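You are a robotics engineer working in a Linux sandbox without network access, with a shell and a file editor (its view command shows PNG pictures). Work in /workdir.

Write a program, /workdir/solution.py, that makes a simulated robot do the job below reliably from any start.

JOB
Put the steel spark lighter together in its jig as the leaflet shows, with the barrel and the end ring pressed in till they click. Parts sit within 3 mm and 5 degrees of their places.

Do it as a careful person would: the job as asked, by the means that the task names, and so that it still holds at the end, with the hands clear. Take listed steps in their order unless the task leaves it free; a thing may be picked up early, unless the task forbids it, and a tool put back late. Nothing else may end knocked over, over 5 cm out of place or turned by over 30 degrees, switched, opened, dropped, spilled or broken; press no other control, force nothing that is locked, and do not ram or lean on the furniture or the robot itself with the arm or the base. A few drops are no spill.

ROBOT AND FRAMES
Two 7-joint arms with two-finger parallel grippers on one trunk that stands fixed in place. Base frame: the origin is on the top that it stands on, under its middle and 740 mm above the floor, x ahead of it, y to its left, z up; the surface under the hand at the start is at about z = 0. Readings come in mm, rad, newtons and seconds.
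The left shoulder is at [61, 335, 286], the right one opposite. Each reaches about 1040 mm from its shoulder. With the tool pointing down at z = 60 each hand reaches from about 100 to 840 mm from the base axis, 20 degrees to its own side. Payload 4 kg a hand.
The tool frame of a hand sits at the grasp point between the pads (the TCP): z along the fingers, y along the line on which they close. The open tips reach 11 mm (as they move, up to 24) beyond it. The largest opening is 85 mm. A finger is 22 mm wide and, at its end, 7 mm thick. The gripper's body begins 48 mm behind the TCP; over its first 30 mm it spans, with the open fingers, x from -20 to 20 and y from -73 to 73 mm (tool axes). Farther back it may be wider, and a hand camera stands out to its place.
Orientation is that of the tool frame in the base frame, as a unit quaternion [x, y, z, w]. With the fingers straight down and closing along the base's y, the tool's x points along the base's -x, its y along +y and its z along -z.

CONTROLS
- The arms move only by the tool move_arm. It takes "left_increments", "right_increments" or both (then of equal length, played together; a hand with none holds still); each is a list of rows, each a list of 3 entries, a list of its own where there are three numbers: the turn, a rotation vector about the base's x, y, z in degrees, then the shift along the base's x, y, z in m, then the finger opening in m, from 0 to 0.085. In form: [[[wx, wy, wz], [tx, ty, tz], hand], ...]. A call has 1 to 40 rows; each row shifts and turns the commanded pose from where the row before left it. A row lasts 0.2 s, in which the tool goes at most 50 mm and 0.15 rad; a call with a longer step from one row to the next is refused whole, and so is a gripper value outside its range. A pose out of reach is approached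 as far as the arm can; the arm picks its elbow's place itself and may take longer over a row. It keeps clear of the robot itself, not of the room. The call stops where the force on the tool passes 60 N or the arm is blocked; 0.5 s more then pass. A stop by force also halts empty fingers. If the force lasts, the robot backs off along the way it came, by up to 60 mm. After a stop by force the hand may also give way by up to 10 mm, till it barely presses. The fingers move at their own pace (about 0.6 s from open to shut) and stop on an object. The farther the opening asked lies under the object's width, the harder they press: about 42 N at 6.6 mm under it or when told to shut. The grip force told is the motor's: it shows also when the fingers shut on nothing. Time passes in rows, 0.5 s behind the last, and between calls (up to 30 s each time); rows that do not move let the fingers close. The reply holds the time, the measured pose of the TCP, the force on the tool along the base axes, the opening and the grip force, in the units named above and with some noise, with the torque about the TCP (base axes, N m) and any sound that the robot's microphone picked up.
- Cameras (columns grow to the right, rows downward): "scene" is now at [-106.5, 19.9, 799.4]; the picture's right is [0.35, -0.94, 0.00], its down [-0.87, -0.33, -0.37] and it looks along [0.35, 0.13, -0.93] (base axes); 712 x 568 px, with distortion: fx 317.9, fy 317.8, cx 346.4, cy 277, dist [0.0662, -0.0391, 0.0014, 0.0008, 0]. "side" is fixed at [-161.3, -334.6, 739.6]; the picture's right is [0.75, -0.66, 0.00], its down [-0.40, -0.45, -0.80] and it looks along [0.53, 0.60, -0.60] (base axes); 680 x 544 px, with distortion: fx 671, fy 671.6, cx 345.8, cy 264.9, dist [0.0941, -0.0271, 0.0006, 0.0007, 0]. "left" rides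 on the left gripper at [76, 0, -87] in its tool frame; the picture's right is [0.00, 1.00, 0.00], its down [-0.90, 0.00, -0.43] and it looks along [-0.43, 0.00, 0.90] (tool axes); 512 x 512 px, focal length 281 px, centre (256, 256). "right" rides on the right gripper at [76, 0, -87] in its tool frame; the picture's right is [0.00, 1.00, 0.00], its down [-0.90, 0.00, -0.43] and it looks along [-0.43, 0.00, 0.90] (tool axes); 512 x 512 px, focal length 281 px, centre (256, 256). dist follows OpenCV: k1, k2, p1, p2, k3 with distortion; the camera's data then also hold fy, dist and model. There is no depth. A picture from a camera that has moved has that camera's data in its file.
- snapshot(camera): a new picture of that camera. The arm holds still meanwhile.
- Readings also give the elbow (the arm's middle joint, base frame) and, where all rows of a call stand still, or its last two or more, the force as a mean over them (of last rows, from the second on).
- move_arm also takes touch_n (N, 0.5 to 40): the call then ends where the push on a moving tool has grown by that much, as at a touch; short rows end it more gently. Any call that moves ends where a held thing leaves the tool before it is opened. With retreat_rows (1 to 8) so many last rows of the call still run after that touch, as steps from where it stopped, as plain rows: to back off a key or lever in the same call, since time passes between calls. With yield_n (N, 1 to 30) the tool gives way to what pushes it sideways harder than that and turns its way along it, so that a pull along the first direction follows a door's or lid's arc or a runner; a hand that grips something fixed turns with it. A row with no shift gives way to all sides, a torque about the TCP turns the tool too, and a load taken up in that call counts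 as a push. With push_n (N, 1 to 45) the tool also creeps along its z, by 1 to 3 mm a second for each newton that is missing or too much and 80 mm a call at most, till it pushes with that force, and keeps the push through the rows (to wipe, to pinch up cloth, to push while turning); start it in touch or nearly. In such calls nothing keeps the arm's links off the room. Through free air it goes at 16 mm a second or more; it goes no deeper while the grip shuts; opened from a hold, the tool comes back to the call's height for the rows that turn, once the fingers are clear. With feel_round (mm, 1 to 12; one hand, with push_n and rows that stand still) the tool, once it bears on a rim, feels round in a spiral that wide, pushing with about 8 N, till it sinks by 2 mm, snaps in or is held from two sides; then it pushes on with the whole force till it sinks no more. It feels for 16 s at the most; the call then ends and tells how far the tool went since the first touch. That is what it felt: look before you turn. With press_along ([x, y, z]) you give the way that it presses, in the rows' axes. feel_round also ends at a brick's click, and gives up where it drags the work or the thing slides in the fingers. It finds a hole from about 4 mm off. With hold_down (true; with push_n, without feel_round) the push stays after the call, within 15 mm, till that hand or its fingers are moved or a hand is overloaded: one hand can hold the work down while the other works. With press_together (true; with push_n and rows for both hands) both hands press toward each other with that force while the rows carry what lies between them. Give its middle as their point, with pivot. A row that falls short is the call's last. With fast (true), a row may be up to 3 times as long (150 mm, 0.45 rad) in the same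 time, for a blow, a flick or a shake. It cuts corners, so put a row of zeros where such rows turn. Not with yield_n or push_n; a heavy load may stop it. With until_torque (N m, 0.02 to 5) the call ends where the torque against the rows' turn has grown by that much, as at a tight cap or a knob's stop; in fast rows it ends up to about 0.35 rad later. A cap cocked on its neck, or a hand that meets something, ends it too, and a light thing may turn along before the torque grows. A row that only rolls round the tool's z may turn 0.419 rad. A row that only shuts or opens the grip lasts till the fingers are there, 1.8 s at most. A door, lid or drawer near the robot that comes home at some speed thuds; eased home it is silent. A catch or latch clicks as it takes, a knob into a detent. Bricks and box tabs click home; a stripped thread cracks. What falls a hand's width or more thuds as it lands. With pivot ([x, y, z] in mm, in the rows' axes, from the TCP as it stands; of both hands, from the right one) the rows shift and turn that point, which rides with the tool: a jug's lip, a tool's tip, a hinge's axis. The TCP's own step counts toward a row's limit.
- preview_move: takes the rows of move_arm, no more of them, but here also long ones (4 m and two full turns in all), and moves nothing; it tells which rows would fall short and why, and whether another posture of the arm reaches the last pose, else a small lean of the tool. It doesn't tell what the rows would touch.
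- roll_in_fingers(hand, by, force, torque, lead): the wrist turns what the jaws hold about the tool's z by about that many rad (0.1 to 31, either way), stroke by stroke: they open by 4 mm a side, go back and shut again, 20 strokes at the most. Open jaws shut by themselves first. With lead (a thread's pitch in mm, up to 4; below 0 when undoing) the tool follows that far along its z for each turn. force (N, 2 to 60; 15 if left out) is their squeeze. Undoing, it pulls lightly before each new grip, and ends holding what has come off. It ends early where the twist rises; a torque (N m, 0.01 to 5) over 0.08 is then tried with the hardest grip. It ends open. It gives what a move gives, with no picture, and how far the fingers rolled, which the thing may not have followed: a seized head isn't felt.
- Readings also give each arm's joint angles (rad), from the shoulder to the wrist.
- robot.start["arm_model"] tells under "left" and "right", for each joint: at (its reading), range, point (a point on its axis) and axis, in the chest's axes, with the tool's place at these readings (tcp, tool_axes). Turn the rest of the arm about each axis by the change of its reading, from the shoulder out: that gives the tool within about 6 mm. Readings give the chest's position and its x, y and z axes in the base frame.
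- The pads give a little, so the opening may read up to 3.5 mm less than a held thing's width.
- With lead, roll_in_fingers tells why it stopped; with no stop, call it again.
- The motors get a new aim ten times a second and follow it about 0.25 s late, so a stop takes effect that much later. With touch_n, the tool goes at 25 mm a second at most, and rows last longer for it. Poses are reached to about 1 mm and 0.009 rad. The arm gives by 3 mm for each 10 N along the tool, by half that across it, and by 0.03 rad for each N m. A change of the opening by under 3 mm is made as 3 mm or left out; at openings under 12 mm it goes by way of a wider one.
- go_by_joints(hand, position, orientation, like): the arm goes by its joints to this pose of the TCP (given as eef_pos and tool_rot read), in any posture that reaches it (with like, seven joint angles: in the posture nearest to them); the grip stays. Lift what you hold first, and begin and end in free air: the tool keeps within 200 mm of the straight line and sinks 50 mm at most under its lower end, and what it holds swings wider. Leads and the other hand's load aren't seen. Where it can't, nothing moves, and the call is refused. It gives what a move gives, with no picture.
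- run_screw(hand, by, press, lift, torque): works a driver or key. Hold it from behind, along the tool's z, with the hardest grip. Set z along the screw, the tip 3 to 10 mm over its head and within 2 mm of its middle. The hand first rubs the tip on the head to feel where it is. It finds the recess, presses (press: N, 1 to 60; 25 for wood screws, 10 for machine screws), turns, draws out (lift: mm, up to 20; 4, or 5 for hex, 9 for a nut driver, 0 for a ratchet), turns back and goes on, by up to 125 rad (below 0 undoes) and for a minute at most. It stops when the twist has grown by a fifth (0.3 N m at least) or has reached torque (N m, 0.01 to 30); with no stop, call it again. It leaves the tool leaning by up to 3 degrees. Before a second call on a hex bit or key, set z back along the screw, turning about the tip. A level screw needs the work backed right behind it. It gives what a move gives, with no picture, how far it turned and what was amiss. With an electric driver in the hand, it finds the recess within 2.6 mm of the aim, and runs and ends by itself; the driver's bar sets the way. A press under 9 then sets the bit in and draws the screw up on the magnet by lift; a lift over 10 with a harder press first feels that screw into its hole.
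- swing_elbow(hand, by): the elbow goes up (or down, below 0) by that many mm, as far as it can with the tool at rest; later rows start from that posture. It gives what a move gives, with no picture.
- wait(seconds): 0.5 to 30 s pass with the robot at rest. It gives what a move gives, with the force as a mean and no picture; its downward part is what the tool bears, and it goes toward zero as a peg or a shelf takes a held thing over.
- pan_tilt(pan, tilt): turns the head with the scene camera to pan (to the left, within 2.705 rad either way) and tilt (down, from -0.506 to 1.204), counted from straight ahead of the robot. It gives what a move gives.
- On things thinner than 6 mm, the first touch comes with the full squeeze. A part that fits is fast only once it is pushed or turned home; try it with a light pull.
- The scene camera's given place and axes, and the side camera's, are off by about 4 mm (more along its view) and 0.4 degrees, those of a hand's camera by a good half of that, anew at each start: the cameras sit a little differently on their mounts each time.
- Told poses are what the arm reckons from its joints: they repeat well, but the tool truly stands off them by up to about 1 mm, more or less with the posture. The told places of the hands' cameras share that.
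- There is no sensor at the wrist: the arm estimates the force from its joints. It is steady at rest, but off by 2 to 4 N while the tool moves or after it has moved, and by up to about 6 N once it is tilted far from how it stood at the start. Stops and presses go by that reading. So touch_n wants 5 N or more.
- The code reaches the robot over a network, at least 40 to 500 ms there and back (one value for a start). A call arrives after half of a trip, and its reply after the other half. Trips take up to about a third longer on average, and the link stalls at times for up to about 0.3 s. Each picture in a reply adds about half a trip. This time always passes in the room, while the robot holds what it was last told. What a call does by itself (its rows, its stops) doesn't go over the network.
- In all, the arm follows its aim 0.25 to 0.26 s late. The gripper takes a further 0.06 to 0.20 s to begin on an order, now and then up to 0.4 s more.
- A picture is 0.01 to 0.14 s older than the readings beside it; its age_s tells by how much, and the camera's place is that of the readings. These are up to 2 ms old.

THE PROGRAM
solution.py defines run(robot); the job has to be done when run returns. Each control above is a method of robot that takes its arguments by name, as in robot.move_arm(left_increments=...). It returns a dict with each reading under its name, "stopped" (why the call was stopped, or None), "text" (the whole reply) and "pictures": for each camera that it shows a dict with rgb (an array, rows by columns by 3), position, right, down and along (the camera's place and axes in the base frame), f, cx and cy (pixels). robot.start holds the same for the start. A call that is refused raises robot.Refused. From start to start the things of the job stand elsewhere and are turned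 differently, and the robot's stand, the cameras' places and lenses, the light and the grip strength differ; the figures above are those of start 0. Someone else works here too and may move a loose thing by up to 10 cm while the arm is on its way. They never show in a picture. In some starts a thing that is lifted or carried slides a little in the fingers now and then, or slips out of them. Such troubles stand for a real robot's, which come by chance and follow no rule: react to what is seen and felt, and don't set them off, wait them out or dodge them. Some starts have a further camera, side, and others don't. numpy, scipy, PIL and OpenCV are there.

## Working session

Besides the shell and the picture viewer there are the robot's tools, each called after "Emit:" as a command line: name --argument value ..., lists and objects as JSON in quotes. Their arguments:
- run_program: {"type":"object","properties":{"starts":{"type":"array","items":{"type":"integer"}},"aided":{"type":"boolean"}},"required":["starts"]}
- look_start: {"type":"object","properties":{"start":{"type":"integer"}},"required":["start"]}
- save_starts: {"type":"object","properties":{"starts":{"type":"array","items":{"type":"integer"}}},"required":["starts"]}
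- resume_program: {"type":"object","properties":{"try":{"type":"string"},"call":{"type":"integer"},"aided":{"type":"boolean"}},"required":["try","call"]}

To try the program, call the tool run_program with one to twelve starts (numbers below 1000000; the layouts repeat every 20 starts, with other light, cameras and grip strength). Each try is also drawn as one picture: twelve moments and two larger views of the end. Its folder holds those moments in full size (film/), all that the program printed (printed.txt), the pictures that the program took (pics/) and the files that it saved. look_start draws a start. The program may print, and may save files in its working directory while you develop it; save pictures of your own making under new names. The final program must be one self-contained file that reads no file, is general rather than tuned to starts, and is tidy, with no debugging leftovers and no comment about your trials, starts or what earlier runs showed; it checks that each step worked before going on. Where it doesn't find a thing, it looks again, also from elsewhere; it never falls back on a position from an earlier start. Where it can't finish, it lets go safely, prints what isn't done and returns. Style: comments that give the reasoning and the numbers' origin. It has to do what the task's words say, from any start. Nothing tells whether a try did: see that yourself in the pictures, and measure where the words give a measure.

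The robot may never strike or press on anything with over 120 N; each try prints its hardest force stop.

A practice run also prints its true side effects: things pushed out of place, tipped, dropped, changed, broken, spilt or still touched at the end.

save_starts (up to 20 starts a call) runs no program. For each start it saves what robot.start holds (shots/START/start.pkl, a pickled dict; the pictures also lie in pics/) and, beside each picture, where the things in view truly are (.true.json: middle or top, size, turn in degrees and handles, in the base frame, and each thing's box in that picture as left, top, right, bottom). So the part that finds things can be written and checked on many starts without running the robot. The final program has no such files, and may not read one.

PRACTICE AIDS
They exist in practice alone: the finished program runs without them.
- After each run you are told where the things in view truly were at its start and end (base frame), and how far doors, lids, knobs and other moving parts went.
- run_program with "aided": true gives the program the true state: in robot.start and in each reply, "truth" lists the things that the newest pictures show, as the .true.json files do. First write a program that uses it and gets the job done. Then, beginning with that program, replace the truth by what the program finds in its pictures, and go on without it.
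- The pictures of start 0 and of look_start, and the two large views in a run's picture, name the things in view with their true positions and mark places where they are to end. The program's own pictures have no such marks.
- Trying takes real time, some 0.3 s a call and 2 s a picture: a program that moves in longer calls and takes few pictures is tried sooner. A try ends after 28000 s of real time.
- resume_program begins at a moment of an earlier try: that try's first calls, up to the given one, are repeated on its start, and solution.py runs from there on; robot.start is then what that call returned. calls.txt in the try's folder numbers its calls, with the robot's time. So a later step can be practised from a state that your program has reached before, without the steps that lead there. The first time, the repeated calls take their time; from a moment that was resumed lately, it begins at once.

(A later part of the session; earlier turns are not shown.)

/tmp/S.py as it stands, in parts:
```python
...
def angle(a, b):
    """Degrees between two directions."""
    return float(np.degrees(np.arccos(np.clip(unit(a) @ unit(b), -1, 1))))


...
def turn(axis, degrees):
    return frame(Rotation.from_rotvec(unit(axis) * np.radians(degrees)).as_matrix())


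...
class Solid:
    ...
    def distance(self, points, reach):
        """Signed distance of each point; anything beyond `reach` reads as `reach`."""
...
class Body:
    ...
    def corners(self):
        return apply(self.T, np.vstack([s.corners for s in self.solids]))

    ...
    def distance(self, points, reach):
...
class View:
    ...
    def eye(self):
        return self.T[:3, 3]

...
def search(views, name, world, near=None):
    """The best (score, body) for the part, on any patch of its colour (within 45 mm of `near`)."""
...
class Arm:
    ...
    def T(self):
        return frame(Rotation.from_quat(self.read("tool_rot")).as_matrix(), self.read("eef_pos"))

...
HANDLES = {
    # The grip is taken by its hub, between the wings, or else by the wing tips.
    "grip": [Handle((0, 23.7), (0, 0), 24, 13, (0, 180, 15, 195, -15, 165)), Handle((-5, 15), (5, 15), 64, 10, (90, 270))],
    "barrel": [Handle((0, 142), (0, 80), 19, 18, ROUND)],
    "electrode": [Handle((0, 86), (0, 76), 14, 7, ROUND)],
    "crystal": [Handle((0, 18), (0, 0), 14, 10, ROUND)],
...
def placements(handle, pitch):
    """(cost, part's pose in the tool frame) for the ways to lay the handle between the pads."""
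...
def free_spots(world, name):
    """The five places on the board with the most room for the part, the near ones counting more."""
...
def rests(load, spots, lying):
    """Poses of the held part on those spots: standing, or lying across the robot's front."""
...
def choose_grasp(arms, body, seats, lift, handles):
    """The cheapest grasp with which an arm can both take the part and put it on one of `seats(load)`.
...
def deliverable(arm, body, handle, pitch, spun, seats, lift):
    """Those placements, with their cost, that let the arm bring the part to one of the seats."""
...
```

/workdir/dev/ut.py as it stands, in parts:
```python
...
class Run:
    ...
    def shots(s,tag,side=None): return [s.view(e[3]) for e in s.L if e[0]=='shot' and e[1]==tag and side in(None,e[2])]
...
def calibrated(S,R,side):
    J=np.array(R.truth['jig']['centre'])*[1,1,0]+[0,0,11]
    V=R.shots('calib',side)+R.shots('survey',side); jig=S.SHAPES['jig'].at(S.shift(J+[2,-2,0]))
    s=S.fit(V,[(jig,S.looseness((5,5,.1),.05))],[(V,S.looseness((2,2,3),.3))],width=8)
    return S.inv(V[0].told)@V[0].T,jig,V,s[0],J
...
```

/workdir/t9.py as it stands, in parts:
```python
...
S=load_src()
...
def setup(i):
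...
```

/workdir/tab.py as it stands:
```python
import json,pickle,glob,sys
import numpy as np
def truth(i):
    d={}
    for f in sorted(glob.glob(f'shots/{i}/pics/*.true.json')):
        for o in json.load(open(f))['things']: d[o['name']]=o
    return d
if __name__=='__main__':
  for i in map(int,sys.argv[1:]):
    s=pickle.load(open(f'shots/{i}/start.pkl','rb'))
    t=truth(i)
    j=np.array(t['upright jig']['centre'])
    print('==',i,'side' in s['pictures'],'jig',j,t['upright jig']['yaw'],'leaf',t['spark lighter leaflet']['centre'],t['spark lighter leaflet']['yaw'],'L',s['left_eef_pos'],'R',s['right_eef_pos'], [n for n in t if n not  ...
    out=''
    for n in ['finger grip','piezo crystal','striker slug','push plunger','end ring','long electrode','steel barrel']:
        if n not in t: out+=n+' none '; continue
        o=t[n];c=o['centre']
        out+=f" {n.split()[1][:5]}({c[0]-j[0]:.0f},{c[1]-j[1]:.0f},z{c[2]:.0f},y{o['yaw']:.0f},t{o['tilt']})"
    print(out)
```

View /workdir/a.png

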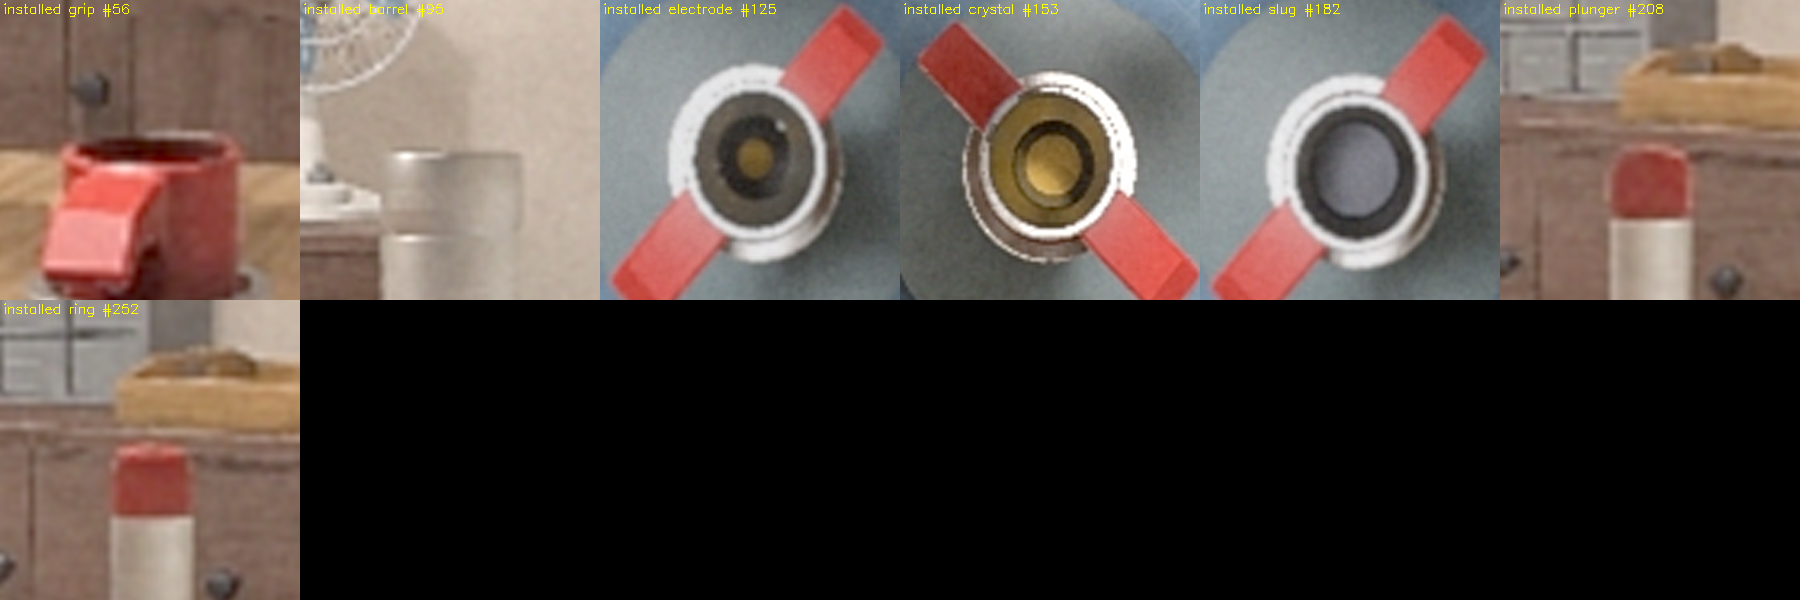

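View /workdir/runs/012_start31/film.png

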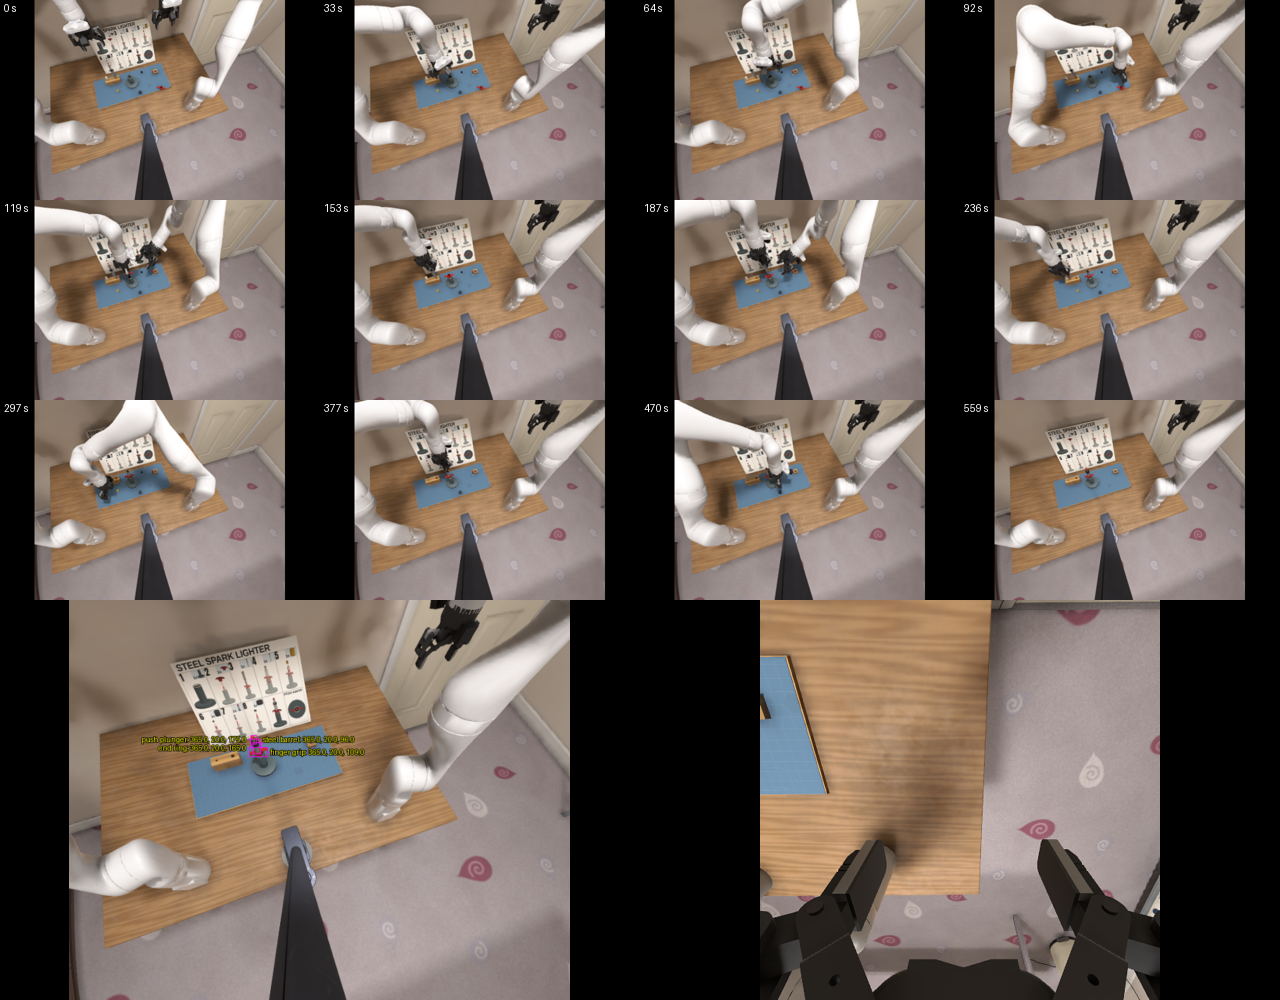

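```bash
cd /workdir && grep -i plunger runs/006_start14/printed.txt | cut -c1-120 | tail -4; HALF=26 python sc.py 012_start31 sight 108 240
```

```text
   truth push plunger [315.0, 120.0, 197.0] 173.0 0 [170.0, 223.0]
   truth push plunger [315.0, 120.0, 191.0] 173.0 0 [164.0, 217.0]
   truth push plunger [315.0, 121.0, 190.0] 172.0 0 [163.0, 216.0]
   truth push plunger [319.0, 121.0, 183.0] 170.0 10 [156.0, 211.0]
```

View /workdir/a.png

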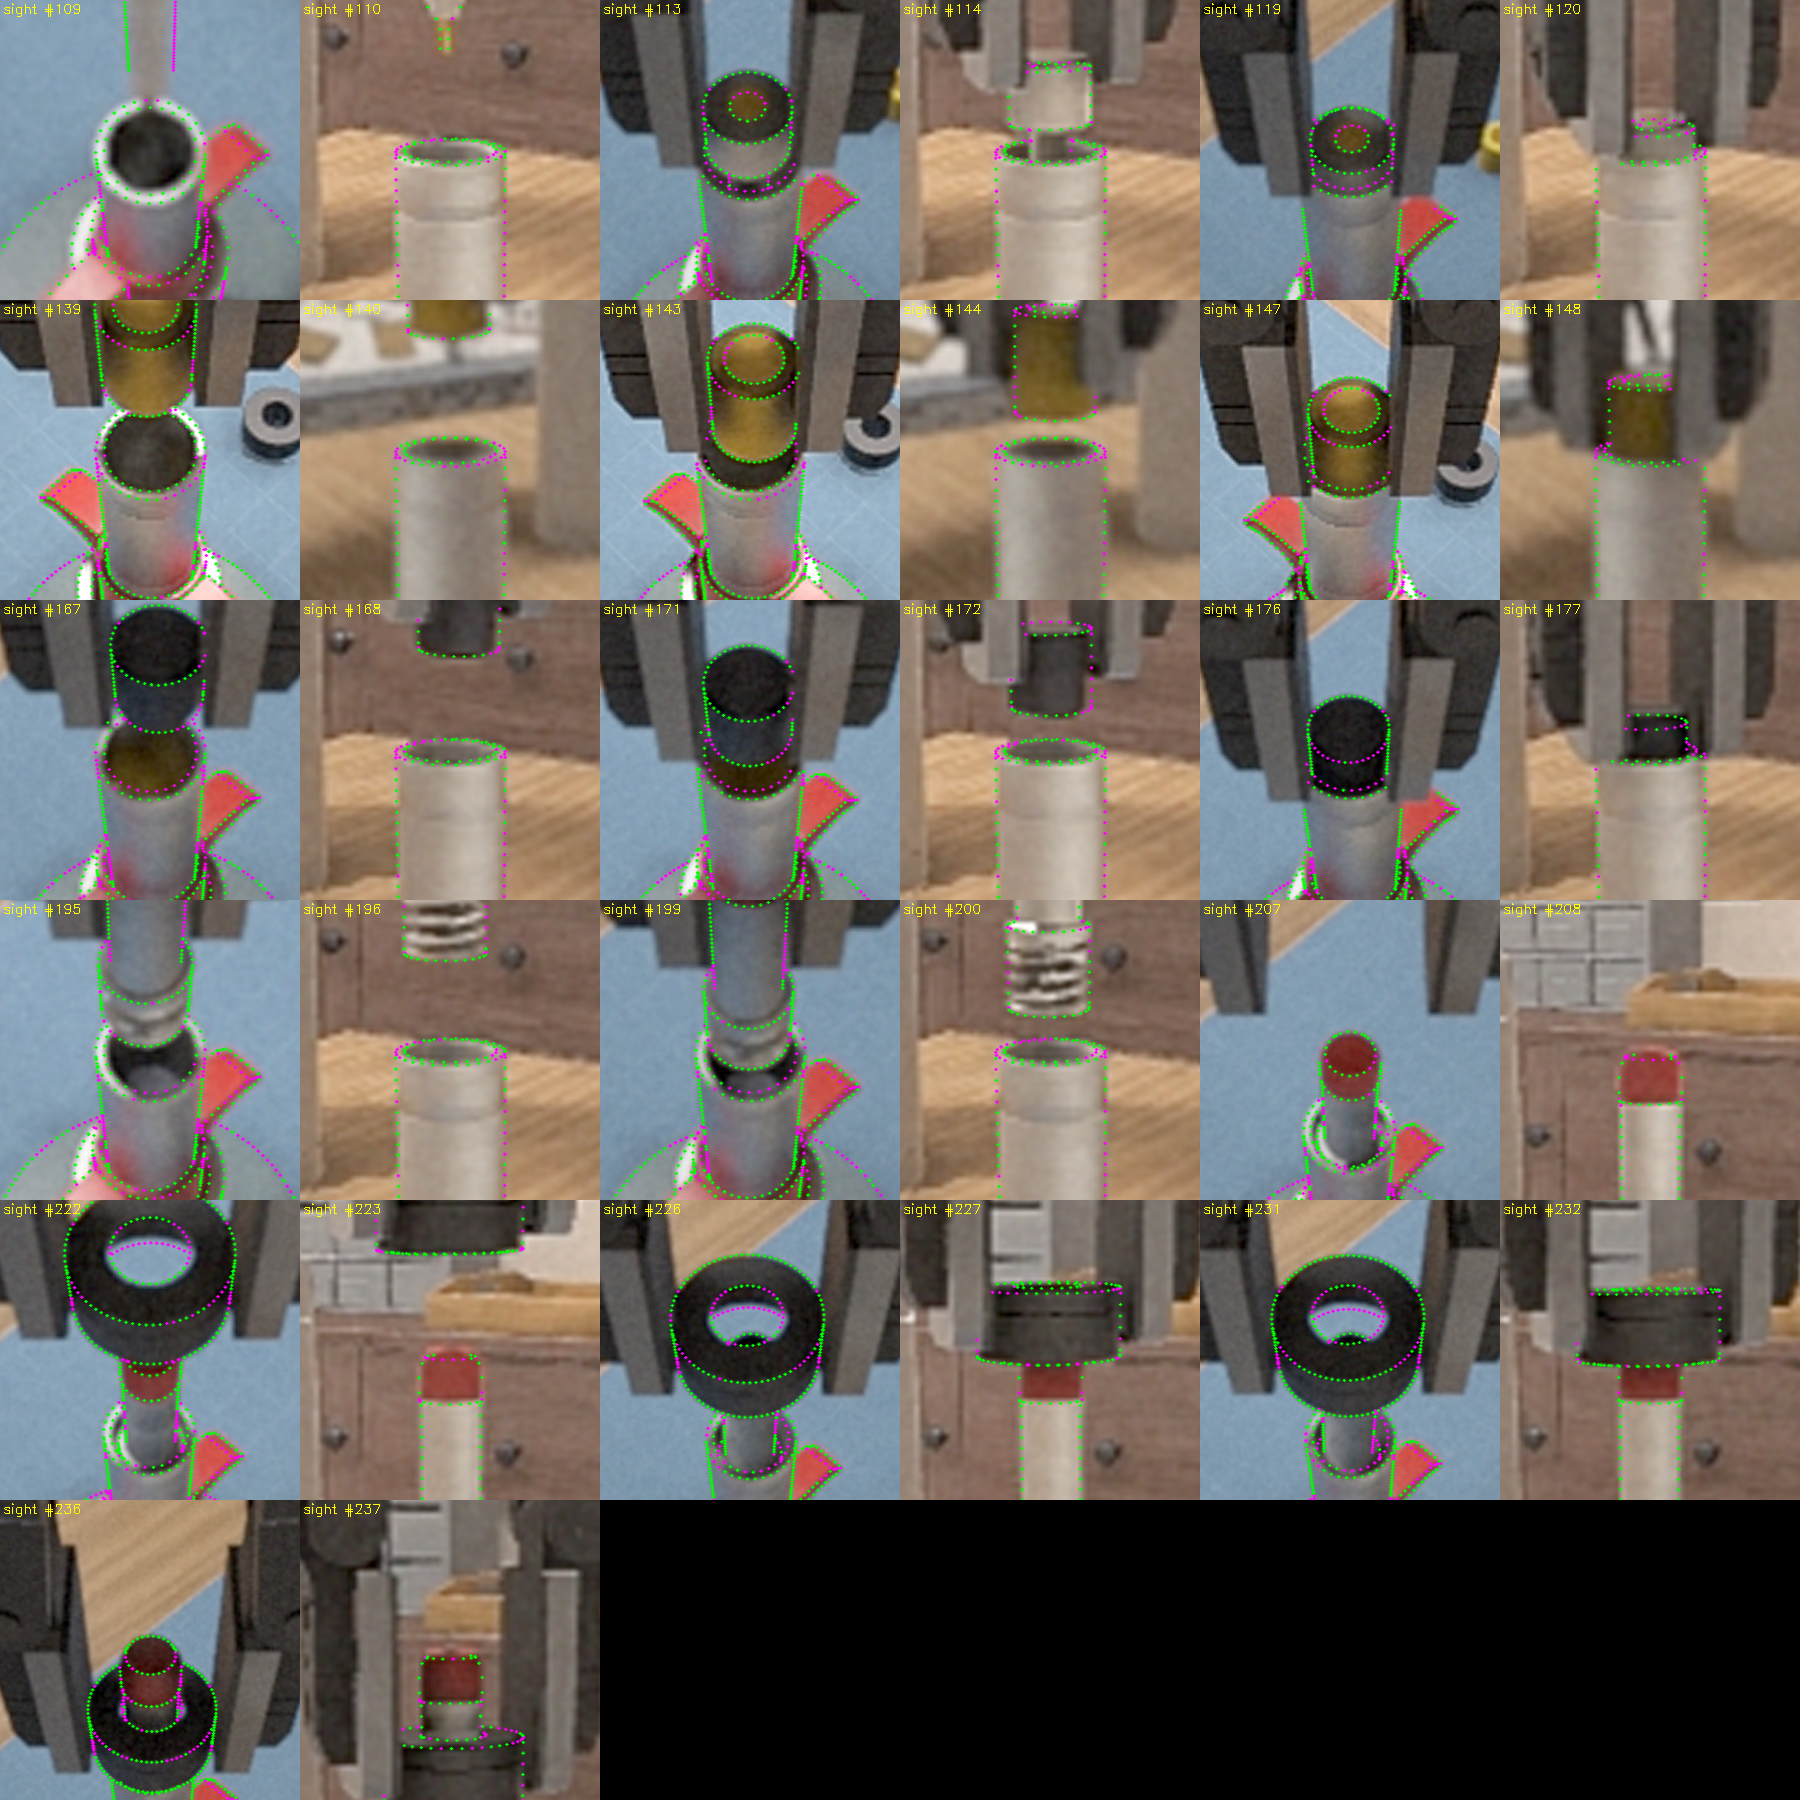

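```bash
cd /workdir && cat > t10.py <<'E'
from t9 import *
for d,i,n in(('010_start23',3,'grip'),('010_start27',7,'plunger'),('009_start1',1,'grip'),('009_start10',10,'plunger')):
    R=Run(S,'runs/'+d); J=setup(i); w=J.world
    for side in('left','right'):
        W=R.shots(n,side)
        if W:
            M=calibrated(S,R,side)[0]
            for v in W: v.T=v.told@M
            s,b=S.search(W,n,w,np.array(R.truth[n]['centre']))
    w[n]=b; print(d,s,b.foot,b.axis,b.T[:3,0],'leaflet',w['leaflet'].foot,w['leaflet'].distance(b.corners,20).min(),b.corners[:,2].min())
    pickle.dump(b.T,open(f'/tmp/pose{i}.pkl','wb'))
    for k in S.STEPS:
        if k==n: break
        del w[k]
    sp=S.free_spots(w,n); print(np.array(sp)[:,:2].ravel())
    h=S.HANDLES[n][-1]
    for arm in J.arms:
      for pitch in(65,80,90,110,-65,-80,-90,-110):
        spun=S.turn(S.Z,-90) if n=='grip' else np.eye(4)
        print(arm.side,pitch,len(S.placements(h,pitch)),len(S.deliverable(arm,b,h,pitch,spun,lambda l:S.rests(l,sp,True),40)),end='; ')
    g=S.choose_grasp(J.arms,b,lambda l:S.rests(l,sp,True),40,[h]); print('\n',g and (g.cost,g.arm.side,S.angle(g.T[:3,2],-S.Z)))
E
OMP_NUM_THREADS=1 python t10.py
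```

```text
3 [1. 0. 0.]
010_start23 1.4110149186211711 [482.77 193.73  10.02] [1.   0.02 0.07] [-0.    0.98 -0.2 ] leaflet [506.5  50.    0. ] -0.5116898184689023 -1.8035824947265464
[ 285.  -80.  285.  170.  320.  220.  285.  220.  285. -130.]
left 65 78 21; left 80 78 26; left 90 78 33; left 110 78 24; left -65 51 21; left -80 48 27; left -90 48 33; left -110 48 21; right 65 78 21; right 80 78 26; right 90 78 33; right 110 78 24; right -65 51 21; right -80 48 27; right -90 48 33; right -110 48 21; 
 None
010_start27 1.218956368539227 [376.   117.49   5.73] [0.94 0.01 0.34] [ 0.01  1.   -0.03] leaflet [419.51  80.32   0.  ] -0.28442711482787625 -0.5729016096779151
[185.  20. 185. 220. 220. 270. 220. -30. 185. -30.]
left 65 54 0; left 80 57 11; left 90 63 18; left 110 81 9; left -65 54 0; left -80 57 12; left -90 63 18; left -110 81 11; right 65 54 0; right 80 57 11; right 90 63 18; right 110 81 9; right -65 54 0; right -80 57 12; right -90 63 18; right -110 81 11; 
 (np.float64(4.857014114388194), 'right', 10.022117160966623)
1 [-1.  0.  0.]
009_start1 1.5220491849454232 [221.32 186.65  11.48] [-1.   -0.    0.01] [ 0.   -0.98  0.2 ] leaflet [520.51  26.32   0.  ] 20.0 -0.4059234985071942
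[285. 120. 285. 170. 320. 170. 320. 220. 285. 220.]
left 65 78 21; left 80 78 26; left 90 78 0; left 110 78 24; left -65 51 21; left -80 48 27; left -90 48 0; left -110 48 21; right 65 78 21; right 80 78 26; right 90 78 33; right 110 78 24; right -65 51 21; right -80 48 27; right -90 48 33; right -110 48 21; 
 (np.float64(6.239517630103584), 'right', 11.637644779510653)
009_start10 0.9900368699226415 [ 478.37 -214.54    3.95] [ 0.95 -0.01  0.31] [0.   1.   0.03] leaflet [522.5 -96.    0. ] -0.6238276029568385 -2.3967665618874996
[ 285.   20.  320.   70.  320. -230.  285.   70.  320.  120.]
left 65 54 0; left 80 57 11; left 90 63 18; left 110 81 9; left -65 54 0; left -80 57 12; left -90 63 18; left -110 81 11; right 65 54 0; right 80 57 11; right 90 63 18; right 110 81 9; right -65 54 0; right -80 57 12; right -90 63 18; right -110 81 11; 
 (np.float64(4.479909576603241), 'left', 18.264987421952707)
```

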